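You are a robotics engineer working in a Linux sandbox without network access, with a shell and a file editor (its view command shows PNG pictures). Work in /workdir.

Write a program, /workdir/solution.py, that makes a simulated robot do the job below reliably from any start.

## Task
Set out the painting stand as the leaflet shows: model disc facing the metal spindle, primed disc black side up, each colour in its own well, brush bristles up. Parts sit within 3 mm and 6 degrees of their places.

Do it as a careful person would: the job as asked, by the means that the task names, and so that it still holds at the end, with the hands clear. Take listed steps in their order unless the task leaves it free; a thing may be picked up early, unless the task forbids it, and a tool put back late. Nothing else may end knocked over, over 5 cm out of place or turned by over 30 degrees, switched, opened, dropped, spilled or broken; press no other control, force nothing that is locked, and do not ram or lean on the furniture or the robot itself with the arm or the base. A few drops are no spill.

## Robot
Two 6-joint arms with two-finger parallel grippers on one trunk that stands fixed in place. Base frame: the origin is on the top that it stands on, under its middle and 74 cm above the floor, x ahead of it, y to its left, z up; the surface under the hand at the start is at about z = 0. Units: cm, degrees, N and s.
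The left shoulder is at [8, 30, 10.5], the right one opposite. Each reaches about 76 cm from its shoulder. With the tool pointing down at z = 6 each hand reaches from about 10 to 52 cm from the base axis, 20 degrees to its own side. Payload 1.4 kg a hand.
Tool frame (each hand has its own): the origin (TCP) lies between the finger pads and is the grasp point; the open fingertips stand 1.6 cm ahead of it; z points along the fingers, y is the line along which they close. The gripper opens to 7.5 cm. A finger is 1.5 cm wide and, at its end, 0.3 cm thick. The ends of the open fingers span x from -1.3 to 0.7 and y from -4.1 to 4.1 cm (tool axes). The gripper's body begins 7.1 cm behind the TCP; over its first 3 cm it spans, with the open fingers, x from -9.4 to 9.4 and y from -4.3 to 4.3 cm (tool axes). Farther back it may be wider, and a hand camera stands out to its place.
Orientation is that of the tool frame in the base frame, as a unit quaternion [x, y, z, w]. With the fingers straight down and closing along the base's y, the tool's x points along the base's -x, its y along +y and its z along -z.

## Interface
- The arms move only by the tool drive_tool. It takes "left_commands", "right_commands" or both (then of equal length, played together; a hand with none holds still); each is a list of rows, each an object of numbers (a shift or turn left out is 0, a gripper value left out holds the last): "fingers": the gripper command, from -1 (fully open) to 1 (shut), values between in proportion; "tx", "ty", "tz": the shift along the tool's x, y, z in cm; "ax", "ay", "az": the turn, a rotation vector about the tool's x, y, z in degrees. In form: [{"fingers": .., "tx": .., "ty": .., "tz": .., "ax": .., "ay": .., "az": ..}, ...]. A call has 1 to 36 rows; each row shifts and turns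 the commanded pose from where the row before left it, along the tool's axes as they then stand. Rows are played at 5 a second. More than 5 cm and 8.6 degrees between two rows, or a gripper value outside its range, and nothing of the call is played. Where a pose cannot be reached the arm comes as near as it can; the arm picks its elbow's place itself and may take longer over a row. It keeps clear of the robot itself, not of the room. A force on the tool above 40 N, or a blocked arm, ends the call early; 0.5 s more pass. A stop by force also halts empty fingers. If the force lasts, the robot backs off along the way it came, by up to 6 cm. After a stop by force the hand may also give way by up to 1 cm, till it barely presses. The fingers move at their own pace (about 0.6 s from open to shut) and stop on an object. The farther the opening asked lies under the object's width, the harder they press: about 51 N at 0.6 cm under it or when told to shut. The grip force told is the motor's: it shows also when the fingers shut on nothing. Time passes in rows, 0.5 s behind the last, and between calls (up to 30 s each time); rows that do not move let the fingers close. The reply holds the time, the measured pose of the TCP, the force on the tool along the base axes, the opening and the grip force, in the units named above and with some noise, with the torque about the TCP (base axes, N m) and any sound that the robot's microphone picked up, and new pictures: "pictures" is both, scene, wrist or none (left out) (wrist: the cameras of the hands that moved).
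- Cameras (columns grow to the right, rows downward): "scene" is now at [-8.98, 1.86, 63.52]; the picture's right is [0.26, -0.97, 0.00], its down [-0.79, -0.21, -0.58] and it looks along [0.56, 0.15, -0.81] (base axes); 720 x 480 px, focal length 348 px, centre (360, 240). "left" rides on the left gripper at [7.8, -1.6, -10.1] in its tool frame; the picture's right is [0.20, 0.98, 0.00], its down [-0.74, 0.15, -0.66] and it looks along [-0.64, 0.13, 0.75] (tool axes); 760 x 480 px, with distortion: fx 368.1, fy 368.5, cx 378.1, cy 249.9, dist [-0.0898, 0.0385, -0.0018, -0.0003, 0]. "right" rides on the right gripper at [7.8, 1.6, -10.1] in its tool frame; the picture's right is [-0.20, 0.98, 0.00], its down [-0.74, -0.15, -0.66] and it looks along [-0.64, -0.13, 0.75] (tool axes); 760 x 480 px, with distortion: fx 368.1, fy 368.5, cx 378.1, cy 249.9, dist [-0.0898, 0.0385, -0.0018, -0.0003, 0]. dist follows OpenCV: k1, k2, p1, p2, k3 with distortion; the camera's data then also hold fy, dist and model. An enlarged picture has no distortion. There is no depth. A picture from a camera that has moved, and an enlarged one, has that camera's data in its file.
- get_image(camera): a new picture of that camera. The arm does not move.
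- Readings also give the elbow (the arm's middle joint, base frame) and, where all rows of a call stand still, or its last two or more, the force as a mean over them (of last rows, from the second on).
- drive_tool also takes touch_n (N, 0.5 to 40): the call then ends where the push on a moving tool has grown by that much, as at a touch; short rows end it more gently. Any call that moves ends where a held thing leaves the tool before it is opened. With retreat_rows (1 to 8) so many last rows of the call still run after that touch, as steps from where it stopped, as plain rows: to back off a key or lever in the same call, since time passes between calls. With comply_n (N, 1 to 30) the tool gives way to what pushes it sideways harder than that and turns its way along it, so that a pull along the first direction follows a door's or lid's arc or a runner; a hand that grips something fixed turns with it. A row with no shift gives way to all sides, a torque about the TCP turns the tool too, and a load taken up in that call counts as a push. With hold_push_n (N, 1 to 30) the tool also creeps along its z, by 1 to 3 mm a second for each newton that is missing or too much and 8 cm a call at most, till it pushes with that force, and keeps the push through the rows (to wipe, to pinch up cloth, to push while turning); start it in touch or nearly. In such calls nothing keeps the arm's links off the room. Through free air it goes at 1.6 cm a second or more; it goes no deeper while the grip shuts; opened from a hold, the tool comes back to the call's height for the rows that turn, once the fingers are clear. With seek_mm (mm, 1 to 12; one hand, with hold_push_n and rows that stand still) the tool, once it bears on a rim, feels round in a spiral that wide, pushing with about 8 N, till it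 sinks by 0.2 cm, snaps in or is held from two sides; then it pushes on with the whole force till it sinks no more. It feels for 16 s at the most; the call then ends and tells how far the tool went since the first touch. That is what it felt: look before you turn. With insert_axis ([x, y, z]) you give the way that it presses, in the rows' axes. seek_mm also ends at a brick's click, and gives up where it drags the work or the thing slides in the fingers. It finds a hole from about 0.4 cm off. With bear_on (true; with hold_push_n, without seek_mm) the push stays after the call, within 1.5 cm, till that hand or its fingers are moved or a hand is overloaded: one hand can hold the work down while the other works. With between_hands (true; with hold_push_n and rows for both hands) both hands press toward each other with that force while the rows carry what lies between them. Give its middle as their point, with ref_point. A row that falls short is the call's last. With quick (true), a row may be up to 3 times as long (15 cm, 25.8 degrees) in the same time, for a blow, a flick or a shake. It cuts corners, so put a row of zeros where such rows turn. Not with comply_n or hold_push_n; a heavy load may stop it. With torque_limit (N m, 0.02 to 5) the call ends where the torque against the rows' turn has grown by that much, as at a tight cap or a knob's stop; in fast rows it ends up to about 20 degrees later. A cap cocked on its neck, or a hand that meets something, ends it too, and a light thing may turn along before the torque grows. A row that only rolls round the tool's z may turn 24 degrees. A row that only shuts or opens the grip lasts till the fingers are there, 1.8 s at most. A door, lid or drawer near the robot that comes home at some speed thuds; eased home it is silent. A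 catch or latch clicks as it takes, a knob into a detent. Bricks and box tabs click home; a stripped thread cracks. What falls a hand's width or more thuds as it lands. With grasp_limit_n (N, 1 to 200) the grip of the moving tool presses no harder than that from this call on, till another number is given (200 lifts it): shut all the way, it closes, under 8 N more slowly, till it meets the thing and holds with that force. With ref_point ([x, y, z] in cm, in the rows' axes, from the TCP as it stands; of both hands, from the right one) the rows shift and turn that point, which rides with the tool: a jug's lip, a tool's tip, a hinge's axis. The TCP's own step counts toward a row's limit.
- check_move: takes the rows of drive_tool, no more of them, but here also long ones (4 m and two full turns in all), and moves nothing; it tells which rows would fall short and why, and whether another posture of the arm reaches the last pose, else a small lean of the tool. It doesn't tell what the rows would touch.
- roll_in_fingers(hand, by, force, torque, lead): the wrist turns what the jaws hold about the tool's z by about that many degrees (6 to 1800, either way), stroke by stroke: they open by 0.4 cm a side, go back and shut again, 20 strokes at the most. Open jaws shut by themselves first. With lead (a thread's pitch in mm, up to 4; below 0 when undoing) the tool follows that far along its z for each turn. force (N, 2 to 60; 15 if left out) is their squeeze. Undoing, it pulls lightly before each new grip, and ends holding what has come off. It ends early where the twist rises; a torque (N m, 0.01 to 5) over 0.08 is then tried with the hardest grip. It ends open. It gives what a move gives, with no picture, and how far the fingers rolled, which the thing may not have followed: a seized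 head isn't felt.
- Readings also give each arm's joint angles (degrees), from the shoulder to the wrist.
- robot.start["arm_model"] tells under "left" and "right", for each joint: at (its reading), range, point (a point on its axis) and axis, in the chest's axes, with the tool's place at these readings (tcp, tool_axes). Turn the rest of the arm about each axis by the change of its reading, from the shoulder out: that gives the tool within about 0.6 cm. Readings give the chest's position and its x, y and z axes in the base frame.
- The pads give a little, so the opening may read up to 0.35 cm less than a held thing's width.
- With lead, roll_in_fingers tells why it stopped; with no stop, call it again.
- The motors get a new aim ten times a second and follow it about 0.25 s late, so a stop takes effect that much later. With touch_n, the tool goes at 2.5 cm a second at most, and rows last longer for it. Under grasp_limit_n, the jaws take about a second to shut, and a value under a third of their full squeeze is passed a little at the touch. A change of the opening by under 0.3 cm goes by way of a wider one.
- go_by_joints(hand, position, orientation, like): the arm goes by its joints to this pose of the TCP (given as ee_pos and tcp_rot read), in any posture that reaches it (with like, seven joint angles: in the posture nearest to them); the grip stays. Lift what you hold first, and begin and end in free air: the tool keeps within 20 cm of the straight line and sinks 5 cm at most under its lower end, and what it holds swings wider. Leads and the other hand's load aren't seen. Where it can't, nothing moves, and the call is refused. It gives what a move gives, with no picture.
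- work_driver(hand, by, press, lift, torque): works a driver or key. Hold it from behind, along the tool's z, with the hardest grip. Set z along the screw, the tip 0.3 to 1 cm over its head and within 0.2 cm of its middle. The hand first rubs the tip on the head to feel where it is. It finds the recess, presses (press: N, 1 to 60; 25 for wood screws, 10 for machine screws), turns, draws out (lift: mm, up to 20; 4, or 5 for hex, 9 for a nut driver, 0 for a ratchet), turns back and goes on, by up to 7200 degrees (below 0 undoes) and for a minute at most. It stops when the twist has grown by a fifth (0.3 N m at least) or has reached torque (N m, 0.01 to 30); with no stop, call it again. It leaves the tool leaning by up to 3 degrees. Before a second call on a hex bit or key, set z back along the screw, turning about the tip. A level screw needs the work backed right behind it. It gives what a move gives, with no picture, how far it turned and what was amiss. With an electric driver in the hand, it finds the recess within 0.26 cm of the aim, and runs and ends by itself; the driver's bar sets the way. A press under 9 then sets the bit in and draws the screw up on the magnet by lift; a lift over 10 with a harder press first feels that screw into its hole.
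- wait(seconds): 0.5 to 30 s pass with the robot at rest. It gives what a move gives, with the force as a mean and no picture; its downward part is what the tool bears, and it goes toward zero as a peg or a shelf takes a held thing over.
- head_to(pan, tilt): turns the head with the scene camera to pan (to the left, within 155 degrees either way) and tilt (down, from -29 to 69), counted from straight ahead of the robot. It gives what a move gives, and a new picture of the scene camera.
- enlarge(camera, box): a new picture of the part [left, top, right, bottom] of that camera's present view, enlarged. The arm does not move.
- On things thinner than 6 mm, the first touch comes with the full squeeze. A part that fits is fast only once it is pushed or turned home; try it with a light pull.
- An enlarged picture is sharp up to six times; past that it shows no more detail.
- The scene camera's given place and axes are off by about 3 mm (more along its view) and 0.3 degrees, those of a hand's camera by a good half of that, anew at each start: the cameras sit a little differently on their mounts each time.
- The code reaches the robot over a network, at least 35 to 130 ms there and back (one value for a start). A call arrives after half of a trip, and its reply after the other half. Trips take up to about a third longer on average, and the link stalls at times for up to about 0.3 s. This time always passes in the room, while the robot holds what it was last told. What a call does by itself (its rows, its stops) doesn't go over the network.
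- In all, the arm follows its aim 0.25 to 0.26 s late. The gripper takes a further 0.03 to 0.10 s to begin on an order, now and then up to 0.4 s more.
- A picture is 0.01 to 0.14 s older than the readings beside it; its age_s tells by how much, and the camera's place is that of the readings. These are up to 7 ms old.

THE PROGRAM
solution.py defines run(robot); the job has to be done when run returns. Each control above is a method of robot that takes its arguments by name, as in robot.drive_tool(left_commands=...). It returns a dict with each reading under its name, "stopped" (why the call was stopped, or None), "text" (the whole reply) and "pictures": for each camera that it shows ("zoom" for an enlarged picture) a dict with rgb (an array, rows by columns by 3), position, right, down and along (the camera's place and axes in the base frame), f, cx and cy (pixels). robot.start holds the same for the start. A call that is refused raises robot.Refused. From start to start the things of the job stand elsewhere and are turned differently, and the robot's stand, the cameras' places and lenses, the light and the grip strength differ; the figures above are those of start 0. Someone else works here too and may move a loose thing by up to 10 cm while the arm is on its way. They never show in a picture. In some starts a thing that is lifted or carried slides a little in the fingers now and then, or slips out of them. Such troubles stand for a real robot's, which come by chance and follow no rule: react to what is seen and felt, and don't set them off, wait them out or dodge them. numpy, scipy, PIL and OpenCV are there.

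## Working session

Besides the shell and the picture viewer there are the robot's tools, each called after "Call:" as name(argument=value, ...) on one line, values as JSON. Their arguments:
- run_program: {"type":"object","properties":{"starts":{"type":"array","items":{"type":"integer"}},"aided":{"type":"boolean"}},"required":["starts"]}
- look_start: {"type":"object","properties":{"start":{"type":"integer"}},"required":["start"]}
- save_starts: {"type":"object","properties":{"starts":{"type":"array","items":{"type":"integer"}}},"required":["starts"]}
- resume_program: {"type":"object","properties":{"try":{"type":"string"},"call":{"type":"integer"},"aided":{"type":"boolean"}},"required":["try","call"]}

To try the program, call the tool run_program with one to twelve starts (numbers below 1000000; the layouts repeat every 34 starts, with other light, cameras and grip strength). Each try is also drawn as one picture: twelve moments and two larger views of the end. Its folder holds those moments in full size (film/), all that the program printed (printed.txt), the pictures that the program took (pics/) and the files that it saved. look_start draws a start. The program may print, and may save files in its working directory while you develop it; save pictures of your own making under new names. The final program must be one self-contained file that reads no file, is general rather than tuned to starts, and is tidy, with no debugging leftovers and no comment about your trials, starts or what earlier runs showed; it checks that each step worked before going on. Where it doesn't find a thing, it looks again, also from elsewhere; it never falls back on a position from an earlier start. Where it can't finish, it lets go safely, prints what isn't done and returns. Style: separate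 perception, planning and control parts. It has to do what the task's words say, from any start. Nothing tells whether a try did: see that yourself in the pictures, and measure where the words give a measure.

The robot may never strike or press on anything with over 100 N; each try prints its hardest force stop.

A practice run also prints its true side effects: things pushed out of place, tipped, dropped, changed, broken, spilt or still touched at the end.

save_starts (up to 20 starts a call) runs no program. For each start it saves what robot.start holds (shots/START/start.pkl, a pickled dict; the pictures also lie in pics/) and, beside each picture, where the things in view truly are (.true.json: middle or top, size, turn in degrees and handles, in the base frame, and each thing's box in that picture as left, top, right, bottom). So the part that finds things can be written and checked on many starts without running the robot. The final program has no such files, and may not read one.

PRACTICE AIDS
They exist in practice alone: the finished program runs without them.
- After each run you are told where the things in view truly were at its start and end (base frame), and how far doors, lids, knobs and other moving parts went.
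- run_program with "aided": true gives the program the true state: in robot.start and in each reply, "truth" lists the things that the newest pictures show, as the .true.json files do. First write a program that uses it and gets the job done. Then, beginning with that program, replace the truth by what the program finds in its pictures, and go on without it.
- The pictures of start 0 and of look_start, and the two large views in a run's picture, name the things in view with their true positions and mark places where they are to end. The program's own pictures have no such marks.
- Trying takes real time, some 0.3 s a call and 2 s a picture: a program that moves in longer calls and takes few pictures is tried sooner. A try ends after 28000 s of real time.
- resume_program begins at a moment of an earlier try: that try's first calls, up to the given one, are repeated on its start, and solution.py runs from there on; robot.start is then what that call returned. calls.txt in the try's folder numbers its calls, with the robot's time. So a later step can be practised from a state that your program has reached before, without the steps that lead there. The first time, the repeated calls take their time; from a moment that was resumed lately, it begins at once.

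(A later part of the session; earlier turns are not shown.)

```bash
cd /workdir && cat src/a_geometry.py src/b_robot.py src/c_things.py
```

```text
"""Sets out the painting stand as its leaflet shows.

Parts of this file: geometry, the robot's model, the things' models, perception, planning,
control and the job itself. Lengths are in cm and angles in radians. A pose is a 4 x 4 matrix,
and most functions also take stacks of them. A twist is a small shift and turn in a pose's own
axes; every covariance is that of such a twist.
"""
from collections import Counter, namedtuple
from contextlib import suppress
from copy import copy
from functools import cached_property
from itertools import permutations, product

import cv2
import numpy as np
from scipy.linalg import block_diag
from scipy.sparse.csgraph import dijkstra
from scipy.spatial.transform import Rotation

# ======================================================================================
# Geometry
# ======================================================================================

DEG = np.pi / 180
X, Y, Z = 0, 1, 2
UP = np.array([0.0, 0.0, 1.0])
SAME = np.eye(4)


def shift(x=0.0, y=0.0, z=0.0):
    offset = np.stack(np.broadcast_arrays(x, y, z), -1)
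    pose = np.tile(SAME, offset.shape[:-1] + (1, 1))
    pose[..., :3, 3] = offset
    return pose


def turn(axis, angle):
    i, j = (axis + 1) % 3, (axis + 2) % 3
    pose = np.tile(SAME, np.shape(angle) + (1, 1))
    pose[..., i, i] = pose[..., j, j] = np.cos(angle)
    pose[..., j, i] = np.sin(angle)
    pose[..., i, j] = -pose[..., j, i]
    return pose


def twist(vector):
    pose = shift(vector[..., 0], vector[..., 1], vector[..., 2])
    turns = Rotation.from_rotvec(vector[..., 3:].reshape(-1, 3)).as_matrix()
    pose[..., :3, :3] = turns.reshape(vector.shape[:-1] + (3, 3))
    return pose


def inv(pose):
    result = pose.copy()
    result[..., :3, :3] = np.swapaxes(pose[..., :3, :3], -1, -2)
    result[..., :3, 3:] = -result[..., :3, :3] @ pose[..., :3, 3:]
    return result


def between(start, end):
    """The twist that takes one pose to the other."""
    step = inv(start) @ end
    turns = Rotation.from_matrix(step[..., :3, :3].reshape(-1, 3, 3)).as_rotvec()
    return np.concatenate([step[..., :3, 3], turns.reshape(step.shape[:-2] + (3,))], -1)


def apart(start, end):
    """Distance and angle between two poses."""
    step = between(start, end)
    return norm(step[..., :3]), norm(step[..., 3:])


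def close(start, end, cm, degrees):
    distance, angle = apart(start, end)
    return (distance < cm) & (angle < degrees * DEG)


def carry(pose, points):
    return points @ np.swapaxes(pose[..., :3, :3], -1, -2) + pose[..., None, :3, 3]


def norm(vectors):
    return np.sqrt(np.einsum('...i,...i', vectors, vectors))


def unit(vectors):
    return vectors / np.maximum(norm(vectors), 1e-9)[..., None]


def along(origin, axis):
    """A pose whose z is the axis and whose y is level."""
    z = unit(np.asarray(axis, float))
    y = unit(np.cross(UP, z) + [0, 1e-7, 0])
    pose = shift(*origin)
    pose[:3, :3] = np.c_[np.cross(y, z), y, z]
    return pose


def spread(cm, degrees):
    """A covariance from standard deviations: one for all three axes, or one for each."""
    return np.diag(np.r_[np.ones(3) * cm, np.ones(3) * degrees * DEG] ** 2)


def spread_at(cov, offset):
    """The covariance of a pose that rides at an offset on a pose with the given covariance."""
    back = inv(offset)
    adjoint = block_diag(back[:3, :3], back[:3, :3])
    adjoint[:3, 3:] = np.cross(back[:3, 3], back[:3, :3].T).T
    return adjoint @ cov @ adjoint.T


class Solid:
    """A box, or a cylinder about z, given by its middle's pose and its half sizes."""

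    def __init__(self, pose, half, is_round=False):
        self.pose, self.half, self.is_round = pose, np.array(half, float), is_round

    def at(self, pose):
        return Solid(pose @ self.pose, self.half, self.is_round)

    def local(self, points):
        return (points - self.pose[:3, 3]) @ self.pose[:3, :3]

    def distance(self, points):
        p = np.abs(self.local(points))
        if self.is_round:
            gaps = [np.hypot(p[..., 0], p[..., 1]) - self.half[0], p[..., 2] - self.half[2]]
        else:
            gaps = [p[..., i] - self.half[i] for i in range(3)]
        outside = np.sqrt(sum(np.maximum(gap, 0) ** 2 for gap in gaps))
        return outside + np.minimum(np.maximum.reduce(gaps), 0)

    def hides(self, eye, points, margin):
        start, half = self.local(eye), self.half + margin
        way = self.local(points) - start + 1e-9
        middle, reach = -start / way, np.abs(half / way)
        if self.is_round:
            square = (way[:, :2] ** 2).sum(1)
            nearest = -(way[:, :2] @ start[:2]) / square
            room = nearest ** 2 - (start[:2] @ start[:2] - half[0] ** 2) / square
            middle[:, :2] = nearest[:, None]
            reach[:, :2] = np.sqrt(np.maximum(room, 0))[:, None]
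        return np.maximum((middle - reach).max(1), 0) < np.minimum((middle + reach).min(1), 1)


class Balls:
    """A body made of spheres."""

    def __init__(self, centres, radii):
        self.centres = np.asarray(centres, float)
        self.radii = np.ones(self.centres.shape[-2]) * radii

    @staticmethod
    def row(start, end, radius, count):
        return Balls(np.linspace(start, end, count), radius)

    @staticmethod
    def join(bodies):
        return Balls(np.concatenate([body.centres for body in bodies], -2),
                     np.concatenate([body.radii for body in bodies]))

    def at(self, pose):
        return Balls(carry(pose, self.centres), self.radii)

    def distance(self, points):
        squares = ((points ** 2).sum(-1)[..., None] + (self.centres ** 2).sum(-1)[..., None, :]
                   - 2 * points @ np.swapaxes(self.centres, -1, -2))
        return (np.sqrt(np.maximum(squares, 0)) - self.radii).min(-1)

    def gap(self, body):
        return (body.distance(self.centres) - self.radii).min(-1)

    def hides(self, eye, points, margin):
        centres, length = self.centres - eye, norm(points - eye)[:, None]
        ahead = unit(points - eye) @ centres.T
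        nearest = np.clip(ahead, 3.0, length)
        squares = (centres ** 2).sum(1) - 2 * nearest * ahead + nearest ** 2
        return (squares < (self.radii + margin) ** 2).any(1)


def block(x, y, bottom, top, half_x, half_y=None):
    """An upright box, or without half_y an upright cylinder."""
    half = (half_x, half_y or half_x, (top - bottom) / 2)
    return Solid(shift(x, y, (top + bottom) / 2), half, half_y is None)
# ======================================================================================
# The robot's model
# ======================================================================================

SIDES = {'left': 1, 'right': -1}
UPPER_ARM, FOREARM, FOREARM_BEND, WRIST = 26.4, 25.224, 13.76 * DEG, 7.41
SHOULDER_AHEAD = 2.0
WRIST_TO_TOOL = shift(4.4, 0, 16.62)
FULL_OPENING = 7.5
JOINT_LOW = np.array([-142, -70, 20, -85, -85, -115]) * DEG
JOINT_HIGH = np.array([142, 112, 168, 86.5, 85, 115]) * DEG
JOINT_STIFFNESS = np.array([8000, 8000, 8000, 1000, 1000, 1000])
JOINT_TRAIL = np.array([0.13, 0.26, 0.21, 0.15, 0.15, 0.13]) * DEG

# Cuts through a finger: tool z, its ends along tool x, and its thickness.
FINGER_CUTS = [(1.38, -0.6, 0.5, 0.42), (0.75, -1.2, 0.5, 0.58), (0.0, -2.0, 0.5, 0.78),
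               (-0.8, -2.8, 0.55, 1.0), (-1.7, -3.7, 0.6, 1.3), (-2.8, -4.9, 0.7, 1.8),
               (-4.2, -6.4, 0.8, 2.3), (-6.0, -9.6, 1.0, 2.8)]
HAND_BODY = Balls.join(
    [Balls.row((-8.6, y, -7.9), (0.0, y, -7.9), 1.25, 5) for y in (-3.1, 0, 3.1)]
    + [Balls.row((-4.4, 0, -10.8), (-4.4, 0, -17.2), 3.3, 4), Balls([(-8, 0, -9.8)], 2.2)])
WRIST_BODY = Balls([(0, 0, 0), (-3.5, 0, 3), (-5, 0, WRIST), (-7.6, 0, WRIST)], [4.2, 3.4, 4, 4])
FOREARM_BODY = Balls.join([Balls([(0, 0, 0)], 5.8), Balls.row((-6, -2.3, 3.5), (-6, 2.3, 3.5), 3.3, 2),
                           Balls.row((-4.5, 0, 5), (-0.8, 0, 22), 3.7, 6)])
UPPER_BODY = Balls.join([Balls.row((0, -1.3, 0), (0, 1.3, 0), 3.9, 2),
                         Balls.row((0, 0, 4.4), (0, 0, 22), [4.0, 3.4, 3.4, 3.9, 4.6], 5)])
ROBOT_FIXED = ([block(0, 0, 0, 9, 5.4), Solid(along((-8.5, 0, 35), (-0.29, 0, 1)), (3, 3, 32), True)]
               + [block(6, y, 0, 1.0, 3.6, 10.1) for y in (30, -30)]
               + [block(6, y, 0, 9, 3.7) for y in (30, -30)])


def arm_base(hand):
    return shift(6, 30 * SIDES[hand], 10.5)


def links(hand, joints):
    """Poses of the upper arm, the forearm, the wrist and the tool."""
    q = np.moveaxis(joints, -1, 0)
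    upper = arm_base(hand) @ turn(Z, q[0]) @ shift(SHOULDER_AHEAD) @ turn(Y, q[1])
    fore = upper @ shift(z=UPPER_ARM) @ turn(Y, q[2] - FOREARM_BEND)
    wrist = fore @ shift(z=FOREARM) @ turn(Y, q[3] + FOREARM_BEND)
    return upper, fore, wrist, wrist @ shift(z=WRIST) @ turn(X, q[4]) @ turn(Z, q[5]) @ WRIST_TO_TOOL


def tool_pose(hand, joints):
    return links(hand, joints)[3]


def joints_for(hand, tool):
    """Inverse kinematics. Beyond the arm's reach the elbow comes out straight, so past its limit."""
    wrist = inv(arm_base(hand)) @ tool @ inv(WRIST_TO_TOOL)
    x, y, z = np.moveaxis(wrist[..., :3, 3], -1, 0)
    swing = np.arctan2(y, x)
    axes = turn(Z, -swing) @ wrist
    pitch = np.arctan2(axes[..., 0, 2], axes[..., 2, 2]) % (2 * np.pi)
    ahead, high = np.hypot(x, y) - SHOULDER_AHEAD - WRIST * np.sin(pitch), z - WRIST * np.cos(pitch)
    cosine = (ahead ** 2 + high ** 2 - UPPER_ARM ** 2 - FOREARM ** 2) / (2 * UPPER_ARM * FOREARM)
    bend = np.arccos(np.clip(cosine, -1, 1))
    shoulder = np.arctan2(ahead, high) - np.arctan2(FOREARM * np.sin(bend), UPPER_ARM + FOREARM * np.cos(bend))
    elbow = bend + FOREARM_BEND
    return np.stack([swing, shoulder, elbow, pitch - shoulder - elbow,
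                     -np.arcsin(np.clip(axes[..., 1, 2], -1, 1)),
                     np.arctan2(axes[..., 1, 0], axes[..., 1, 1])], -1)


def sag(hand, joints, weight):
    """How far the soft joints give under a weight in the hand, for a stack of postures."""
    heights = tool_pose(hand, joints[:, None] + 1e-5 * np.eye(7)[:, 1:])[..., Z, 3]
    return weight * (heights[:, :1] - heights[:, 1:]) / 1e-5 / JOINT_STIFFNESS


def joint_room(joints):
    """How far each joint is from the nearer end of its range."""
    return np.minimum(joints - JOINT_LOW, JOINT_HIGH - joints)


def steerable(joints):
    """Whether the tool's pose fixes the posture: the wrist is well out from the first axis and not bent back."""
    shoulder, elbow, pitch = np.moveaxis(np.cumsum(joints[..., 1:4], -1), -1, 0)
    out = SHOULDER_AHEAD + UPPER_ARM * np.sin(shoulder) + FOREARM * np.sin(elbow - FOREARM_BEND) + WRIST * np.sin(pitch)
    return (out > 9) & (pitch > 20 * DEG) & (pitch < 260 * DEG)


def palm_body(hand):
    camera = (8.4, -1.7 * SIDES[hand], -11.0)
    return Balls.join([HAND_BODY, Balls([camera], 1.85), Balls.row((0, 0, -12), (6, camera[1], -11.4), 0.8, 4)])


def hand_body(hand, opening):
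    """Gripper, camera and fingers in the tool's axes."""
    bodies = [palm_body(hand)]
    for z, low, high, thick in FINGER_CUTS:
        r = thick / 2
        for y in (opening / 2 + r, -opening / 2 - r):
            bodies.append(Balls.row((low + r, y, z), (high - r, y, z), r, 3 if z > 0 else 4))
    return Balls.join(bodies)


def arm_body(frames):
    return Balls.join([body.at(frame) for body, frame in zip((UPPER_BODY, FOREARM_BODY, WRIST_BODY), frames)])


class Calibration:
    """Where an arm truly is for its readings, learnt from where its camera finds itself.

    The unknowns are the joints' offsets, their sag under the arm's weight, the pose of the
    arm's base and the seat of the camera."""

    SIZES = np.r_[np.array([1.5, 0.8, 0.8, 3, 3, 3]) * DEG, np.array([0.01, 0.4, 0.4, 0.4, 0.3, 0.1]) * DEG,
                  1.5, 1.2, 0.7, np.array([0.5, 1, 0.5]) * DEG, np.full(3, 0.15), np.full(3, 0.2 * DEG)]
    PLAY = spread(0.07, 0.13)

    def __init__(self, hand, mount):
        self.hand, self.given_mount = hand, mount
        self.values, self.sightings = np.zeros(len(self.SIZES)), []
        # However large the single errors are, with the hand over the table they nearly cancel at the fingertips.
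        tips = self.links(np.array([[0, 15, 90, 70, 0, 0]]) * DEG, self.nudged())[3][:, :3, 3]
        slopes = (tips[1:] - tips[0]) / 1e-5
        self.prior_weight = np.diag(self.SIZES ** -2) + slopes @ slopes.T / 0.8 ** 2
        self.cov = np.linalg.inv(self.prior_weight)

    def nudged(self):
        return self.values + 1e-5 * np.eye(len(self.values) + 1)[:, 1:]

    def bend(self, joints, values):
        upper, fore, wrist, tool = links(self.hand, joints)
        fall = np.cross(tool[..., :3, 2], -UP)
        loads = [np.zeros(joints.shape[:-1]), -(upper[..., 2, 0] + fore[..., 2, 0]) / 2, -fore[..., 2, 0],
                 (fall * wrist[..., :3, 1]).sum(-1), (fall * wrist[..., :3, 0]).sum(-1), -tool[..., 2, 1]]
        return values[..., :6] + values[..., 6:12] * np.stack(loads, -1)

    def base_error(self, values):
        return arm_base(self.hand) @ twist(values[..., 12:18]) @ inv(arm_base(self.hand))

    def links(self, joints, values=None):
        values = self.values if values is None else values
        base = self.base_error(values)
        return [base @ frame for frame in links(self.hand, joints + self.bend(joints, values))]

    def joints_for(self, tool):
        joints = joints_for(self.hand, inv(self.base_error(self.values)) @ tool)
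        return joints - self.bend(joints, self.values)

    @property
    def mount(self):
        return self.given_mount @ twist(self.values[18:])

    def camera_slopes(self, joints):
        """The camera's poses for a stack of postures, and their slopes along the unknowns."""
        trials = self.nudged()
        poses = self.links(joints[:, None], trials)[3] @ self.given_mount @ twist(trials[:, 18:])
        return poses[:, 0], np.swapaxes(between(poses[:, :1], poses[:, 1:]), 1, 2) / 1e-5

    def camera(self, joints):
        """The camera's pose and its covariance."""
        (pose,), (slopes,) = self.camera_slopes(joints[None])
        return pose, slopes @ self.cov @ slopes.T + spread_at(self.PLAY, self.given_mount)

    def learn(self, joints, camera, cov):
        self.sightings.append((joints, camera, np.linalg.inv(cov + spread_at(self.PLAY, self.given_mount))))
        joints, cameras, weights = (np.array(column) for column in zip(*self.sightings))
        for step in range(4):
            poses, slopes = self.camera_slopes(joints)
            errors = between(poses, cameras)
            misfit = np.einsum('ni,nij,nj->n', errors, weights, errors) * (step > 0)
            pull = np.swapaxes(slopes, 1, 2) @ weights / (1 + misfit / 20)[:, None, None]
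            self.cov = np.linalg.inv((pull @ slopes).sum(0) + self.prior_weight)
            self.values = self.values + self.cov @ (np.einsum('nij,nj->i', pull, errors) - self.prior_weight @ self.values)
# ======================================================================================
# The things' models
# ======================================================================================
# An edge source is a function of the eye's place that gives points on visible edges, and the
# edges' directions there.


def lathe(profile, step, centre=(0, 0), creases=(), bare=()):
    """Outline of a body of revolution. The profile lists (radius, z) with the body on its left;
    rings named in creases show wherever they face the eye, and those in bare never do."""
    profile, centre = np.array(profile, float), np.r_[centre, 0]
    slopes = unit(np.diff(profile, axis=0))
    normals = np.c_[slopes[:, 1], -slopes[:, 0]]

    def edges(eye):
        eye = eye - centre
        far, bearing = max(np.hypot(eye[0], eye[1]), 1e-6), np.arctan2(eye[1], eye[0])
        found = [np.zeros((0, 6))]
        for i, (radius, z) in enumerate(profile[:-1]):
            if i > 0 and i not in bare:
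                points, ways = ring(radius, z, step)
                sight = np.c_[points[:, :2] @ eye[:2] / radius - radius, eye[2] - points[:, 2]]
                before, after = sight @ normals[i - 1] > 0, sight @ normals[i] > 0
                found.append(np.c_[points, ways][before | after if i in creases else before != after])
            count = int(norm(profile[i + 1] - profile[i]) / step)
            cosine = (radius - normals[i, 1] * (eye[2] - z) / (normals[i, 0] + 1e-9)) / far
            if count and normals[i, 0] > 0 and abs(cosine) < 1:
                line = np.linspace(profile[i], profile[i + 1], 2 * count + 1)[1::2]
                for angle in (bearing - np.arccos(cosine), bearing + np.arccos(cosine)):
                    plane = np.array([[np.cos(angle), np.sin(angle), 0], UP])
                    found.append(np.c_[line @ plane, np.tile(slopes[i] @ plane, (count, 1))])
        found = np.concatenate(found)
        return found[:, :3] + centre, found[:, 3:]
    return edges


def ring(radius, z, step):
    angles = np.linspace(0, 2 * np.pi, max(12, int(2 * np.pi * radius / step)), endpoint=False)
    c, s = np.cos(angles), np.sin(angles)
    return np.c_[radius * c, radius * s, np.full(len(c), z)], np.c_[-s, c, 0 * c]


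def line(start, end, step, facing=None):
    start, end = np.array(start, float), np.array(end, float)
    points = np.linspace(start, end, 2 * max(2, int(norm(end - start) / step)) + 1)[1::2]
    ways = np.tile(unit(end - start), (len(points), 1))

    def edges(eye):
        count = len(points) if facing is None or unit(eye - start) @ facing > 0.1 else 0
        return points[:count], ways[:count]
    return edges


def slab(x, y, bottom, top, half_x, half_y, corner, step):
    """The straight edges of a block with rounded corners."""
    sources = []
    for out, half_out, half_on in (((1, 0, 0), half_x, half_y), ((0, 1, 0), half_y, half_x)):
        for out in (np.array(out), -np.array(out)):
            on = np.cross(UP, out) * (half_on - corner)
            for z, facing in ((top, None), (bottom, out)):
                middle = np.array([x, y, z]) + out * half_out
                sources.append(line(middle - on, middle + on, step, facing))
    return sources


def well(x, y, radius, rim, floor):
    """A round pit: its rim and what shows of its floor's edge."""
    points, ways = ring(radius, 0, 0.42)

    def edges(eye):
        sight = eye - (points + (x, y, floor))
        shows = norm((points + sight * (rim - floor) / sight[:, 2:])[:, :2]) < radius - 0.3
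        return (np.vstack([points + (x, y, rim), points[shows] + (x, y, floor)]), np.vstack([ways, ways[shows]]))
    return edges


class Shape:
    """A kind of thing: its edges, the solids that fill it, and spheres for when it is carried."""

    def __init__(self, sources, solids, balls=None, own_cover=()):
        self.sources, self.solids, self.balls, self.own_cover = sources, solids, balls, own_cover

    def edges(self, eye):
        points, ways = (np.concatenate(column) for column in zip(*(source(eye) for source in self.sources)))
        shows = np.ones(len(points), bool)
        for solid in self.own_cover:
            shows &= ~solid.hides(eye, points, 0.15) | (solid.distance(points) < 0.2)
        return points[shows], ways[shows]


# The stand: origin under its middle, x toward the wells, y toward the slot.
STAND_TOP, WELL_FLOOR, PLATE_TOP, PIN_TOP = 2.77, 1.37, 8.49, 9.85
SPINDLE, SLOT, BRUSH_HOLE = (-7.8, -2.8), (-8.4, 7.4), (0.4, 4.5)
WELLS = {'white': (5.8, 6.4), 'blue': (12.4, 6.4), 'green': (5.8, 0.0), 'violet': (12.4, 0.0),
         'red': (5.8, -6.4), 'yellow': (12.4, -6.4)}
SPINDLE_SOLIDS = [block(*SPINDLE, STAND_TOP, 4.2, 2.25), block(*SPINDLE, 4.2, 7.8, 1.1),
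                  block(*SPINDLE, 7.8, PLATE_TOP, 2.7), block(*SPINDLE, PLATE_TOP, PIN_TOP, 0.7)]
STAND = Shape(
    slab(0, 0, 0.17, STAND_TOP, 16, 9.8, 1.5, 0.6)
    + [well(x, y, 2.09, 2.66, WELL_FLOOR) for x, y in WELLS.values()] + [well(*BRUSH_HOLE, 0.48, 2.68, 0)]
    + [line((SLOT[X] - 4.2, y, 2.72), (SLOT[X] + 4.2, y, 2.72), 0.5) for y in (SLOT[Y] - 0.16, SLOT[Y] + 0.16)]
    + [line((x, SLOT[Y] - 0.08, 2.72), (x, SLOT[Y] + 0.08, 2.72), 1) for x in (SLOT[X] - 4.48, SLOT[X] + 4.48)]
    + [lathe([(0, 7.79), (2.7, 7.79), (2.7, PLATE_TOP), (0, PLATE_TOP)], 0.4, SPINDLE, creases=[2], bare=[1])],
    [block(0, 0, 0, STAND_TOP, 16, 9.8)] + SPINDLE_SOLIDS, own_cover=SPINDLE_SOLIDS)

# The board with the brush's block, the discs' holder, and the leaflet (origin at its lower edge).
BOARD_TOP, BLOCK = 0.9, (-3.6, 7.8)
BLOCK_SOLID = block(*BLOCK, BOARD_TOP, 3.5, 2, 2)
BOARD = Shape(slab(0, 0, 0, BOARD_TOP, 10.5, 10.5, 1, 0.8) + slab(*BLOCK, BOARD_TOP, 3.5, 2, 2, 0.6, 0.4),
              [block(0, 0, 0, BOARD_TOP, 10.5, 10.5), BLOCK_SOLID], own_cover=[BLOCK_SOLID])
HOLDER_SLOTS = (-3.5, 3.5)
HOLDER = Shape(slab(0, 0, 0, 3.2, 6.5, 7, 0.8, 0.5), [block(0, 0, 0, 3.2, 6.5, 7)],
               own_cover=[Solid(shift(0, y, 7) @ turn(X, 90 * DEG), (6, 6, 0.4), True) for y in HOLDER_SLOTS])
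SHEET = turn(X, 62 * DEG)
LEAFLET = Shape(
    [line(*carry(SHEET, np.array([(*a, 0), (*b, 0)])), 1.2)
     for x0, y0, x1, y1 in ((-21, 0.1, 21, 30.3), (4.5, 1.3, 15.7, 8.2), (-20.1, 9.7, 20.1, 18.5))
     for a, b in (((x0, y0), (x1, y0)), ((x0, y1), (x1, y1)), ((x0, y0), (x0, y1)), ((x1, y0), (x1, y1)))],
    [Solid(SHEET @ shift(0, 15, -0.3), (21, 15, 0.4)), block(0, 13, 0, 12, 19, 6.5), block(0, 9.6, 0, 1, 21, 9.6)])
TOP_VIEW_PANEL = SHEET @ shift(10.1, 4.75)

# The parts: origin in the middle, z toward a jar's lid, a disc's painted face or the bristles.
JAR_RADIUS, JAR_HALF = 2.0, 2.3
JAR = Shape(
    [lathe([(0, -2.3), (1.78, -2.3), (1.975, -1.93), (1.975, 1.1), (1.99, 2.05), (1.925, 2.31), (0, 2.31)],
           0.22, creases=[1, 3, 5], bare=[4])],
    [block(0, 0, -JAR_HALF, JAR_HALF, JAR_RADIUS)],
    Balls(np.vstack([ring(1.3, z, 1)[0][::2] for z in (-1.6, 0, 1.6)]), 0.8))
LABELLED_JAR = Shape(
    JAR.sources + [lathe([(1.975, z - 0.01), (1.975, z), (1.975, z + 0.01)], 0.33, creases=[1]) for z in (-1.31, 0.53)],
    JAR.solids, JAR.balls)
DISC_RADIUS = 6.0
DISC = Shape([lathe([(0, -0.03), (5.975, -0.03), (5.975, 0.03), (0, 0.03)], 0.25)],
             [block(0, 0, -0.07, 0.07, DISC_RADIUS)],
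             Balls(np.vstack([ring(5.7, 0, 1.3)[0], ring(3, 0, 2)[0]]), 0.3))
BRUSH_HALF = 8.75
BRUSH = Shape(
    [lathe([(0, -8.75), (0.3, -8.75), (0.42, -8.45), (0.425, 2.3), (0.37, 3.85), (0.38, 5.2)], 0.2, creases=[4])]
    + [line((x, 0, 6.3), (x, 0, 8.7), 0.3) for x in (-0.54, 0.54)] + [line((-0.4, 0, 8.75), (0.4, 0, 8.75), 0.2)],
    [block(0, 0, -BRUSH_HALF, BRUSH_HALF, 0.45)], Balls.row((0, 0, -8.3), (0, 0, 8.3), 0.5, 18))

# The parts in the leaflet's order, each with its shape and its place on the stand.
MODEL_DISC, PRIMED_DISC = 'model disc', 'primed disc'
PARTS = {MODEL_DISC: (DISC, shift(*SLOT, 6.9) @ turn(X, 90 * DEG)),
         PRIMED_DISC: (DISC, shift(*SPINDLE, PLATE_TOP + 0.06)),
         **{colour: (JAR if colour == 'white' else LABELLED_JAR, shift(x, y, WELL_FLOOR + JAR_HALF))
            for colour, (x, y) in WELLS.items()},
         'brush': (BRUSH, shift(*BRUSH_HOLE, 0.6 + BRUSH_HALF))}
FLOORS = ('stand', 'board', 'holder')
SHAPES = {'stand': STAND, 'board': BOARD, 'leaflet': LEAFLET, 'holder': HOLDER,
          **{name: shape for name, (shape, _) in PARTS.items()}}


class World:
    """The poses of the things that are not in a hand: of those found, and the last ones of those missed."""

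    def __init__(self):
        self.poses, self.missed, self.room = {}, {}, None

    def miss(self, names):
        self.missed.update({name: self.poses.pop(name) for name in names if name in self.poses})

    def put(self, name, pose):
        """Notes a thing's pose. The parts that sit in the stand go with it."""
        before = self.missed.pop(name, pose)
        for poses, part in product((self.poses, self.missed), PARTS if name == 'stand' else ()):
            if part in poses and apart(poses[part], before @ PARTS[part][1])[0] < 1:
                poses[part] = pose @ inv(before) @ poses[part]
        self.poses[name] = pose

    def fence_in(self):
        """Walls may stand anywhere beyond the things of the job, so the arms keep to a box round those."""
        places = np.array([pose[:3, 3] for pose in self.poses.values()])
        behind_leaflet = carry(self.poses['leaflet'], np.array([(-21, 19.3, 0), (21, 19.3, 0)]))
        low = np.array([-35, min(-42, places[:, Y].min() - 26), 0])
        high = np.array([max(*behind_leaflet[:, X], *places[:, X] + 7), max(42, places[:, Y].max() + 26), 75])
        self.room = Solid(shift(*(low + high) / 2), (high - low) / 2)

    def solids(self, without=()):
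        return ROBOT_FIXED + [solid.at(pose) for name, pose in self.poses.items() if name not in without
                              for solid in SHAPES[name].solids]

    def obstacles(self, without=()):
        """The solids, with those of the missed things, which may only be hidden."""
        return self.solids(without) + [solid.at(pose) for name, pose in self.missed.items() for solid in SHAPES[name].solids]

    def goal(self, name):
        return self.poses['stand'] @ PARTS[name][1]

    def floor_at(self, point):
        """The height of what a part would rest on there."""
        if 'stand' in self.poses and any(norm(self.goal(colour)[:2, 3] - point[:2]) < 1.2 for colour in WELLS):
            return WELL_FLOOR
        slabs = [SHAPES[name].solids[0].at(self.poses[name]) for name in FLOORS if name in self.poses]
        return max([2 * one.half[Z] for one in slabs if one.distance(np.r_[point[:2], 0.5]) < 0], default=0.0)
```

```bash
cd /workdir && cat src/d_fitting.py src/e_survey.py
```

```text
# ======================================================================================
# Perception: fitting a shape to a picture
# ======================================================================================

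# Quality is the share of the visible edges that the picture bears out; shown is the visible share.
Sighting = namedtuple('Sighting', 'pose cov camera camera_cov quality shown')
EDGE_DIRECTIONS = 8


def camera_pose(picture):
    left, _, right = np.linalg.svd(np.c_[picture['right'], picture['down'], picture['along']])
    pose = shift(*picture['position'])
    pose[:3, :3] = left @ right
    return pose


def sample(image, pixels):
    grid = np.atleast_2d(pixels[..., 0]).astype(np.float32), np.atleast_2d(pixels[..., 1]).astype(np.float32)
    values = cv2.remap(image, *grid, cv2.INTER_LINEAR, borderMode=cv2.BORDER_REPLICATE)
    return values.reshape(pixels.shape[:-1] + image.shape[2:])


class View:
    """A picture, the pose of its camera with that pose's covariance, and the arms in its way."""

    def __init__(self, picture, pose, cov, cover):
        self.rgb, self.pose, self.cov, self.cover = picture['rgb'], pose, cov, list(cover)
        self.size = np.array(self.rgb.shape[1::-1])
        self.focal = np.array([picture['f'], picture.get('fy', picture['f'])])
        self.centre = np.array([picture['cx'], picture['cy']]) - 0.5
        self.distortion = picture.get('dist')
        self.edge_levels, self.colours, self.hsv = {}, None, None

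    def from_pose(self, pose, cov):
        """The same picture with another estimate of its camera."""
        view = copy(self)
        view.pose, view.cov, view.cover = pose, cov, [body.at(pose @ inv(self.pose)) for body in self.cover]
        return view

    def pixels(self, points):
        """Pixels of points that are given in the camera's axes."""
        flat = points[..., :2] / np.maximum(points[..., 2:], 0.5)
        if self.distortion is not None:
            k1, k2, p1, p2 = self.distortion[:4]
            square = (flat ** 2).sum(-1, keepdims=True)
            flat = flat * (1 + square * (k1 + square * k2) + 2 * flat @ [[p2], [p1]]) + square * [p2, p1]
        return flat * self.focal + self.centre

    def project(self, points):
        return self.pixels(carry(inv(self.pose), points))

    def behind(self, points, z):
        """Where the sight lines through the points reach a height."""
        eye = self.pose[:3, 3]
        return eye + (points - eye) * (z - eye[Z]) / np.minimum(points[..., Z:] - eye[Z], -0.01)

    def sees(self, points, solids=()):
        local = carry(inv(self.pose), points)
        pixels = self.pixels(local)
        shows = (local[:, 2] > 2) & (pixels > 3).all(1) & (pixels < self.size - 4).all(1)
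        for bodies, margin in ((self.cover, 0.15), (solids, -0.06)):
            for body in bodies:
                shows[shows] = ~body.hides(self.pose[:3, 3], points[shows], margin)
        return shows

    def visible_edges(self, shape, relative, solids):
        """The edges that show of a shape with this pose in the camera's axes, and their share."""
        points, ways = shape.edges(inv(relative)[:3, 3])
        shows = self.sees(carry(self.pose @ relative, points), solids)
        return points[shows], ways[shows], shows.mean()

    def outline(self, relative, points, ways):
        """Pixels of edge points, and the edges' directions in the picture."""
        pixels = self.pixels(carry(relative, points))
        return pixels, unit(self.pixels(carry(relative, points + 0.01 * ways)) - pixels)

    def balance_on(self, points):
        """Takes the colour that shows at these points of the table as a light grey."""
        grey = np.median(sample(self.rgb, self.project(points)) if len(points) else self.rgb.reshape(-1, 3), 0)
        self.colours = cv2.GaussianBlur((self.rgb * 0.7 / grey).astype(np.float32), (0, 0), 0.8)
        self.hsv = cv2.cvtColor(self.colours, cv2.COLOR_RGB2HSV)

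    @cached_property
    def lab(self):
        lab = cv2.cvtColor(self.rgb.astype(np.float32) / 255, cv2.COLOR_RGB2Lab)
        return cv2.GaussianBlur(lab, (0, 0), 0.8) * np.float32([1, 1.3, 1.3])

    @cached_property
    def faintest_edge(self):
        return max(0.7, 1.6 * np.median(norm(self.lab[::4, 1::4] - self.lab[::4, ::4])))

    @cached_property
    def edge_maps(self):
        """For each direction, how surely an edge runs that way through each pixel."""
        dx, dy = (cv2.Sobel(self.lab, -1, *order, scale=1 / 8) for order in ((1, 0), (0, 1)))
        xx, xy, yy = (np.einsum('ijk,ijk->ij', a, b) for a, b in ((dx, dx), (dx, dy), (dy, dy)))
        angles = np.arange(EDGE_DIRECTIONS, dtype=np.float32)[:, None, None] * np.pi / EDGE_DIRECTIONS
        c, s = np.cos(angles), np.sin(angles)
        across = np.sqrt(np.abs(xx * s * s - 2 * c * s * xy + yy * c * c))
        strength = across - 1.5 * np.roll(across, EDGE_DIRECTIONS // 2, 0)
        return np.clip(strength / self.faintest_edge / 2 - 0.4, 0, 1)

    def edge_score(self, pixels, ways, level):
        """How well outlines agree with the picture's edges, within about 2 ** level pixels."""
        cell = 2 ** level
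        if level not in self.edge_levels:
            maps = np.dstack([cv2.resize(one, tuple(self.size // cell), interpolation=cv2.INTER_AREA)
                              for one in self.edge_maps])
            maps = np.minimum(cv2.GaussianBlur(maps, (0, 0), 1.0) * cell * 1.3, 1)
            self.edge_levels[level] = np.pad(maps - 0.6 * maps.mean(2, keepdims=True), ((1, 1), (1, 1), (0, 0)))
        maps = self.edge_levels[level]
        cells = np.clip((pixels + 0.5) * (self.size // cell) / self.size + 1, 0, self.size // cell + 1).astype(int)
        turns = np.rint(np.arctan2(ways[..., 1], ways[..., 0]) / np.pi * EDGE_DIRECTIONS).astype(int)
        return maps[cells[..., 1], cells[..., 0], turns % EDGE_DIRECTIONS].mean(-1)

    def nearest_edges(self, pixels, ways, reach):
        """How far across each outline point the picture has an edge, and whether it has one."""
        steps = np.arange(-reach - 1, reach + 1.01, 0.5)
        across = pixels[:, None] + steps[:, None] * (ways[:, None, ::-1] * [1, -1])
        profiles = np.mean([sample(self.lab, across + k * ways[:, None]) for k in (-2, -1, 0, 1, 2)], 0)
        slopes = norm(profiles[:, 2:] - profiles[:, :-2]) / self.faintest_edge
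        before, here, after = slopes[:, :-2], slopes[:, 1:-1], slopes[:, 2:]
        peaks = (here > before) & (here >= after) & (here > 1)
        best = np.arange(len(pixels)), (peaks * np.minimum(here, 5) * np.exp(-(steps[2:-2] / reach) ** 2)).argmax(1)
        bend = np.minimum(before[best] - 2 * here[best] + after[best], -1e-6)
        return steps[2:-2][best[1]] + np.clip((before[best] - after[best]) / bend, -1, 1) / 4, peaks[best]


def search(view, shape, seeds, cov, solids):
    """Samples ever closer round the seeds. Gives the best few, each with its pose in the camera's axes."""
    rng = np.random.default_rng(0)
    trials = [(0.0, seed, inv(view.pose) @ seed) for seed in seeds] * int(np.ceil(3 / len(seeds)))
    for scale in 0.55 ** np.arange(8):
        results, scatter = [], 0
        for _, seed, relative in trials:
            points, ways, shown = view.visible_edges(shape, relative, solids)
            if len(points) < 12:
                continue
            thinned = slice(None, None, len(points) // 120 + 1)
            steps = scale * rng.multivariate_normal(np.zeros(6), cov + spread_at(view.cov, relative), 300)
            steps[0] = 0
            steps[:, 5] *= shape.balls is None
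            poses = relative @ twist(steps)
            pixels, ways = view.outline(poses, points[thinned], ways[thinned])
            scatter = scatter or np.median(norm(pixels - pixels[0]))
            scores = view.edge_score(pixels, ways, int(np.clip(np.log2(scatter / 2.5), 0, 4)))
            results.append((scores.max() * min(1, 2 * shown), seed, poses[scores.argmax()]))
        trials = sorted(results, key=lambda result: -result[0])[:max(3, len(results) * 6 // 10)]
        if scatter < 3:
            break
    return [trial[1:] for trial in trials[:4]]


def refine(view, shape, seed, cov, relative, solids):
    """Draws the outline onto the picture's edges by moving both the thing and the camera."""
    prior = block_diag(cov, view.cov) + 1e-10 * np.eye(12)
    state, nudges = np.zeros(12), np.vstack([np.zeros(12), 1e-5 * np.eye(12)])
    for reach in (6, 4, 3, 3):
        points, ways, shown = view.visible_edges(shape, relative, solids)
        if len(points) < 12:
            return Sighting(seed, cov, view.pose, view.cov, 0.0, shown)
        pixels, ways = view.outline(relative, points, ways)
        offsets, found = view.nearest_edges(pixels, ways, reach)
        error = np.hypot(0.35, 0.02 * view.focal[0] / carry(relative, points)[:, 2])
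        misses = offsets
        for _ in range(4):
            states = state + nudges
            poses = inv(view.pose @ twist(states[:, 6:])) @ seed @ twist(states[:, :6])
            moved = ((view.pixels(carry(poses, points)) - pixels) * ways[:, ::-1] * [1, -1]).sum(-1)
            slopes = (moved[1:] - moved[0]) / 1e-5
            weights = found / (error ** 2 + (misses * 2 / reach) ** 2) * min(1, 25 / len(points))
            posterior = np.linalg.inv((slopes * weights) @ slopes.T + np.linalg.inv(prior))
            step = posterior @ (slopes @ (weights * (offsets - moved[0])) - np.linalg.solve(prior, state))
            state, misses = state + step, offsets - moved[0] - step @ slopes
        pose, camera = seed @ twist(state[:6]), view.pose @ twist(state[6:])
        relative = inv(camera) @ pose
    strain = max(0.0, state @ np.linalg.solve(prior, state) - 12) / 100
    quality = np.mean(found / (1 + (misses / error / 2) ** 4)) - strain
    return Sighting(pose, posterior[:6, :6], camera, posterior[6:, 6:], quality, shown)


def locate(view, shape, seeds, cov, solids=()):
    """The best fit of a shape that lies near one of the seed poses."""
    sightings = [refine(view, shape, seed, cov, relative, solids)
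                 for seed, relative in search(view, shape, seeds, cov, solids)]
    return max(sightings, key=lambda sighting: sighting.quality * min(1, 2 * sighting.shown),
               default=Sighting(seeds[0], cov, view.pose, view.cov, 0.0, 0.0))
# ======================================================================================
# Perception: finding the things
# ======================================================================================

# Hue, its tolerance, and the ranges of saturation and brightness, the table counting as grey 0.7.
TINTS = {'stand': (22, 14, (0.25, 0.7), (0.1, 0.58)), 'board': (35, 12, (0.23, 0.58), (0.55, 2)),
         'blue': (206, 18, (0.45, 1), (0.2, 2)), 'green': (142, 25, (0.33, 1), (0.15, 2)),
         'violet': (270, 25, (0.33, 1), (0.15, 2)), 'red': (354, 14, (0.48, 1), (0.3, 2)),
         'yellow': (47, 12, (0.58, 1), (0.45, 2)), 'holder': (34, 12, (0.23, 0.6), (0.3, 2))}
TINTS.update(leaflet=TINTS['stand'], brush=TINTS['blue'])
STRAY = 42  # What lies farther than this to the side of the large things belongs to another job.
CELL = 0.8
TABLE_GRID = np.stack(np.meshgrid(np.arange(-12, 73, CELL), np.arange(-82, 75, CELL), [0.0], indexing='ij'), -1)[:, :, 0]
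TABLE_MIDDLE = TABLE_GRID[(np.abs(TABLE_GRID - (24, 0, 0)) < (25, 34, 1)).all(-1)][::3]
ON_TABLE = spread((1.5, 1.5, 0.03), (0.05, 0.05, 6))
# The play that a part has in its seat.
PLAY = {**dict.fromkeys(PARTS, spread((0.08, 0.08, 0.04), 0.7)),
        MODEL_DISC: spread_at(spread((0.3, 0.03, 0.06), (3, 0.5, 0)), shift(y=DISC_RADIUS)),
        'brush': spread_at(spread(0.05, (3, 3, 0.5)), shift(z=BRUSH_HALF - 1))}
END_OVER_END = turn(X, np.pi)


def attitudes(*tilts_and_counts):
    return np.concatenate([turn(Z, np.arange(count) * 2 * np.pi / count) @ turn(X, tilt * DEG)
                           for tilt, count in tilts_and_counts])


def tinted(hsv, name):
    hue, tolerance, saturation, brightness = TINTS[name]
    h, s, v = np.moveaxis(hsv, -1, 0)
    return ((np.abs((h - hue + 180) % 360 - 180) < tolerance)
            & (s >= saturation[0]) & (s <= saturation[1]) & (v > brightness[0]) & (v < brightness[1]))


def white_spots(hsv):
    """How far the cells of a map stand out as pale spots, rather than as strips or areas."""
    pale = hsv[..., 2] * (1 - hsv[..., 1])
    strips = [cv2.line(np.zeros((13, 13), np.uint8), (6 - x, 6 - y), (6 + x, 6 + y), 1)
              for x, y in np.rint(ring(6, 0, 1.55)[0][:12, :2]).astype(int).tolist()]
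    around = np.max([cv2.morphologyEx(pale, cv2.MORPH_OPEN, strip) for strip in strips], 0)
    return (hsv[..., 1] < 0.2) * np.clip((pale - np.maximum(around, 0.55)) / 0.15, 0, 1)


def believable(sighting, name):
    return sighting.quality > (0.68 if name in PARTS else 0.55) and sighting.shown > 0.3


class Finder:
    """Finds things in an overview, and checks them in the views that close_up gives of a thing at some poses."""

    def __init__(self, world, overview, close_up):
        self.world, self.overview, self.close_up = world, overview, close_up
        overview.balance_on(TABLE_MIDDLE[overview.sees(TABLE_MIDDLE, world.obstacles())])

    def find(self, name):
        """A sighting of the thing, or None."""
        shape, solids = SHAPES[name], self.world.solids([name])
        for seeds, cov in self.expectations(name):
            view = self.close_up(name, seeds)
            sighting = locate(view, shape, seeds, cov, solids)
            if believable(sighting, name) and (shape is DISC or self.has_its_colours(name, view, sighting.pose)):
                return sighting
        for seeds, cov in self.guesses(name) if name in PARTS else self.rough_guesses(name):
            view = self.close_up(name, seeds if name in PARTS else seeds[:1])
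            sighting = locate(view, shape, seeds, cov, solids)
            if len(seeds) > 1 and name in PARTS:
                if min(sighting.quality, sighting.shown) < 0.45:
                    continue
                sighting = self.at_rest(name, view, self.way_round(name, view, sighting))
            if believable(sighting, name) and self.has_its_colours(name, view, sighting.pose):
                return sighting
        return None

    def expectations(self, name):
        """Where a part was left, as sets of poses with their covariance."""
        if name in PARTS and name in self.world.missed:
            before = self.world.missed[name]
            if 'stand' in self.world.poses and apart(before, self.world.goal(name))[0] < 1:
                yield [self.world.goal(name)], PLAY[name]
            yield [before], spread(0.3, 3)

    def guesses(self, name):
        """Where else a part may be: in its holder, or loose wherever the overview shows the like of it."""
        poses, shape = self.world.poses, SHAPES[name]
        if name in WELLS:
            for spot in self.peaks(name, 3.6, 1.3, 8):
                middle = self.overview.behind(spot, self.world.floor_at(spot) + 2.8) - 0.55 * UP
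                yield shift(*middle) @ attitudes((0, 2), (18, 5), (90, 10)), spread(0.5, (9, 9, 0))
        if shape is DISC:
            for y in HOLDER_SLOTS if 'holder' in poses else ():
                foot = poses['holder'] @ shift(0, y, 1)
                if (inv(foot) @ self.overview.pose)[Y, 3] > 0:
                    foot = foot @ turn(Z, np.pi)
                upright = shift(z=DISC_RADIUS) @ turn(X, 90 * DEG)
                yield [foot @ upright], spread_at(spread(0.15, (3, 0, 1)), upright)
            for spot in self.circles(name, 3):
                middles = np.array([self.overview.behind(spot, z) for z in (0.5, 3, 6)])
                yield np.concatenate(shift(*middles.T)[:, None] @ attitudes((0, 1), (16, 6))), spread((0.7, 0.7, 1), (7, 7, 0))
        if shape is BRUSH:
            if 'board' in poses:
                yield [poses['board'] @ shift(*BLOCK, 1.1 + BRUSH_HALF)], PLAY[name] + spread(0.08, 0)
            for spot in self.peaks(name, 3.6, 3, 3):
                middle = self.overview.behind(spot, self.world.floor_at(spot) + 1)
                yield shift(*middle) @ attitudes((90, 24)) @ shift(z=2.4), spread((0.8, 0.8, 1.5), (10, 6, 0))

    def rough_guesses(self, name):
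        """Where the overview shows one of the large things."""
        if name == 'leaflet':
            spots = self.peaks(name, TOP_VIEW_PANEL[Z, 3], 3, 5)
            ways = turn(Z, np.arange(-126, -50, 12) * DEG) @ shift(*-TOP_VIEW_PANEL[:2, 3])
        else:
            spots = self.peaks(name, 0.5, 0.7 * SHAPES[name].solids[0].half[X], 3)
            ways = attitudes((0, 30))
        sightings = [locate(self.overview, SHAPES[name], shift(*spot[:2]) @ ways, ON_TABLE * 2,
                            self.world.solids([name])) for spot in spots]
        quarters = attitudes((0, 1 if name == 'leaflet' else 4))
        for sighting in sorted(sightings, key=lambda found: -found.quality * min(1, 2 * found.shown))[:2]:
            yield sighting.pose @ quarters, spread((0.5, 0.5, 0.05), (0.1, 0.1, 2))

    def peaks(self, name, z, radius, count):
        """The free places at a height where the overview shows most of a thing's colour."""
        view, grid = self.overview, TABLE_GRID + z * UP
        hsv = sample(view.hsv, view.project(grid))
        mask = white_spots(hsv) if name == 'white' else tinted(hsv, name) * 1.0
        points, beneath = grid[mask > 0], FLOORS if name in PARTS else ()
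        unexplained = view.sees(view.behind(points, 0.1), self.world.solids([name, *beneath]))
        mask[mask > 0] *= view.sees(points, self.world.solids([name])) * np.maximum(unexplained, 0.3 * (name in PARTS))
        return self.summits(name, cv2.GaussianBlur(mask, (0, 0), radius / CELL, borderType=cv2.BORDER_CONSTANT),
                            grid, 3 * radius, count)

    def circles(self, name, count):
        """The places where the overview shows the outline of a disc that lies about flat."""
        view, grid = self.overview, TABLE_GRID + 2 * UP
        middles = inv(view.pose) @ shift(*np.moveaxis(grid, -1, 0))
        scores = np.max([view.edge_score(*view.outline(middles @ way, *ring(DISC_RADIUS, 0, 1)), 1)
                         for way in attitudes((0, 1), (16, 6))], 0)
        others = [solid.at(pose) for other, pose in self.world.poses.items() if SHAPES[other] is DISC for solid in DISC.solids]
        scores *= view.sees(view.behind(grid, -1).reshape(-1, 3), others).reshape(scores.shape)
        return self.summits(name, scores, grid, DISC_RADIUS, count)

    def summits(self, name, scores, grid, spacing, count):
        """The best places on a map of scores. Those far from the robot count less."""
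        scores = scores * np.clip(1.8 - norm(grid - (25, 0, 0)) / 70, 0.3, 1)
        if name in PARTS and 'board' in self.world.poses:
            sides = [self.world.poses[floor][Y, 3] for floor in FLOORS if floor in self.world.poses]
            scores *= (grid[..., Y] > min(sides) - STRAY) & (grid[..., Y] < max(sides) + STRAY)
        spots = []
        while len(spots) < count and scores.max() > 0.06:
            spots.append(grid[np.unravel_index(scores.argmax(), scores.shape)])
            scores[norm(grid - spots[-1]) < spacing] = 0
        return spots

    def way_round(self, name, view, sighting):
        """A part's outline is much the same end over end: this takes the way that fits better."""
        if SHAPES[name] is DISC:
            faces_eye = (inv(sighting.pose) @ view.pose)[Z, 3] > 0
            hsv = self.face(name, self.overview, self.overview.hsv, sighting.pose)
            painted = np.sum((hsv[:, 2] < 0.42) & (hsv[:, 1] < 0.25)) > 0.25 * len(hsv)
            return sighting if painted == faces_eye else sighting._replace(
                pose=sighting.pose @ END_OVER_END, cov=spread_at(sighting.cov, END_OVER_END))
        cov = spread((0.2, 0.2, 3 if name == 'brush' else 0.2), (3, 3, 0))
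        both = [locate(view, SHAPES[name], [sighting.pose @ way], cov, self.world.solids([name]))
                for way in (SAME, END_OVER_END)]
        return max(both, key=lambda found: found.quality + 0.08 * found.pose[Z, Z])

    def at_rest(self, name, view, sighting):
        """One picture tells little of depth, so a part is taken to rest flat on what is under it, if that fits."""
        middle, axis = sighting.pose[:3, 3], sighting.pose[:3, Z]
        half, on_end = SHAPES[name].solids[0].half, abs(axis[Z]) > 0.7
        middle = view.behind(middle, self.world.floor_at(middle) + half[Z if on_end else X])
        cov = spread((0.4, 0.4, 0.1), 0.1) if on_end else spread((0.1, 0.4, 0.4), (4, 0.1, 0.1))
        seed = along(middle, axis * UP) if on_end else along(middle, axis * (1, 1, 0))
        flat = turn(Z, np.pi / 2)
        resting = locate(view, SHAPES[name], [seed @ flat], spread_at(cov, flat), self.world.solids([name]))
        return resting if resting.quality > sighting.quality - 0.06 and resting.shown > 0.8 * sighting.shown else sighting

    def face(self, name, view, image, pose):
        """The colours in one of a view's images of what shows of a jar's upper end or a disc's side."""
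        rings = [(1.2, 1.8 if pose[Z, Z] > -0.5 else -1.8)] if name in WELLS else [(radius, 0) for radius in (2, 3, 4, 5)]
        points = carry(pose, np.vstack([ring(radius, z, 0.3)[0] for radius, z in rings]))
        return sample(image, view.project(points))[view.sees(points, self.world.solids([name]))]

    def has_its_colours(self, name, view, pose):
        if name in WELLS:
            hsv = self.face(name, self.overview, self.overview.hsv, pose)
            return np.sum(hsv[:, 1] < 0.2 if name == 'white' else tinted(hsv, name)) > max(4, 0.4 * len(hsv))
        if SHAPES[name] is DISC and unit((inv(pose) @ view.pose)[:3, 3])[Z] > 0.1:
            lab = self.face(name, view, view.lab, pose)
            return len(lab) > 20 and (np.mean(norm(lab - np.median(lab, 0)) > 20) > 0.08) == (name == MODEL_DISC)
        return True


class Surveyor:
    """Keeps the world up to date with the head's camera, whose view of the stand defines the world's axes."""

    def __init__(self, robot, world, arms):
        self.robot, self.world, self.arms = robot, world, arms
        self.correction, self.cov = SAME, spread((0.2, 0.2, 0.4), 0.25)
        self.overview, self.seen_in, self.covs = None, {}, {}

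    def view(self, picture):
        cover = [arm.body() for arm in self.arms]
        return View(picture, camera_pose(picture) @ self.correction, self.cov, cover)

    def take_overview(self):
        self.overview = self.view(self.robot.get_image(camera='scene')['pictures']['scene'])
        return Finder(self.world, self.overview, self.close_up)

    def close_up(self, name, poses):
        """An enlarged view that shows a thing at any of these poses."""
        view = self.overview
        points = SHAPES[name].edges((inv(poses[0]) @ view.pose)[:3, 3])[0]
        pixels = view.project(np.vstack([carry(pose, points) for pose in poses]))
        half = np.array([3, 2]) * int(np.clip(np.max((np.ptp(pixels, axis=0) + 24) / (6, 4)), 20, view.size[1] // 4))
        middle = np.clip((pixels.min(0) + pixels.max(0)) / 2, half, view.size - half).astype(int)
        reply = self.robot.enlarge(camera='scene', box=np.r_[middle - half, middle + half].tolist())
        return self.view(reply['pictures']['zoom'])

    def doubt(self, *names):
        """The next survey finds these things anew, even if they look unmoved."""
        for name in names:
            self.seen_in.pop(name, None)

    def survey(self, names=tuple(SHAPES)):
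        """Finds what is new or has moved. Gives the names of the things that are nowhere to be seen."""
        finder = self.take_overview()
        held = [arm.part for arm in self.arms]
        stale = [name for name in names if name not in held and not self.looks_unmoved(name)]
        self.world.miss(stale)
        # A second round finds what the things found in the first one partly hide.
        for name in stale + stale[:-1]:
            if name not in self.world.poses:
                self.find(name, finder)
        return [name for name in stale if name not in self.world.poses]

    def blind_spots(self):
        """The middles of the larger areas that the head cannot see: behind the discs and the shoulders."""
        tall = [self.world.poses[disc][:3, 3] + 2 * UP for disc in (MODEL_DISC, PRIMED_DISC) if disc in self.world.poses]
        return self.overview.behind(np.array(tall + [arm_base(hand)[:3, 3] + 4 * UP for hand in SIDES]), 3.5)

    def search(self, view, names):
        """Looks for things in a picture from a hand."""
        finder = Finder(self.world, view, lambda *_: view)
        for name in names:
            if name not in self.world.poses:
                self.find(name, finder)

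    def looks_unmoved(self, name):
        if name not in self.world.poses or name not in self.seen_in:
            return False
        pose, then, now = self.world.poses[name], self.seen_in[name], self.overview
        points, ways, shown = now.visible_edges(SHAPES[name], inv(now.pose) @ pose, self.world.solids([name]) + then.cover)
        if shown < 0.2:
            return True
        colours = []
        for view in (then, now):
            pixels, slants = view.outline(inv(view.pose) @ pose, points, ways)
            colours.append(sample(view.colours, pixels + slants[:, ::-1] * [[[1.5, -1.5]], [[-1.5, 1.5]]]))
        return np.mean(norm(colours[0] - colours[1]) > 0.12) < 0.12

    def find(self, name, finder):
        sighting = finder.find(name)
        if sighting is None:
            return
        if name == 'stand' and self.correction is SAME:
            self.correction, self.cov = inv(self.overview.pose) @ sighting.camera, spread(0.02, 0.02)
            self.overview.pose, self.overview.cov = sighting.camera, self.cov
        self.world.put(name, sighting.pose)
        self.seen_in[name], self.covs[name] = finder.overview, sighting.cov
```

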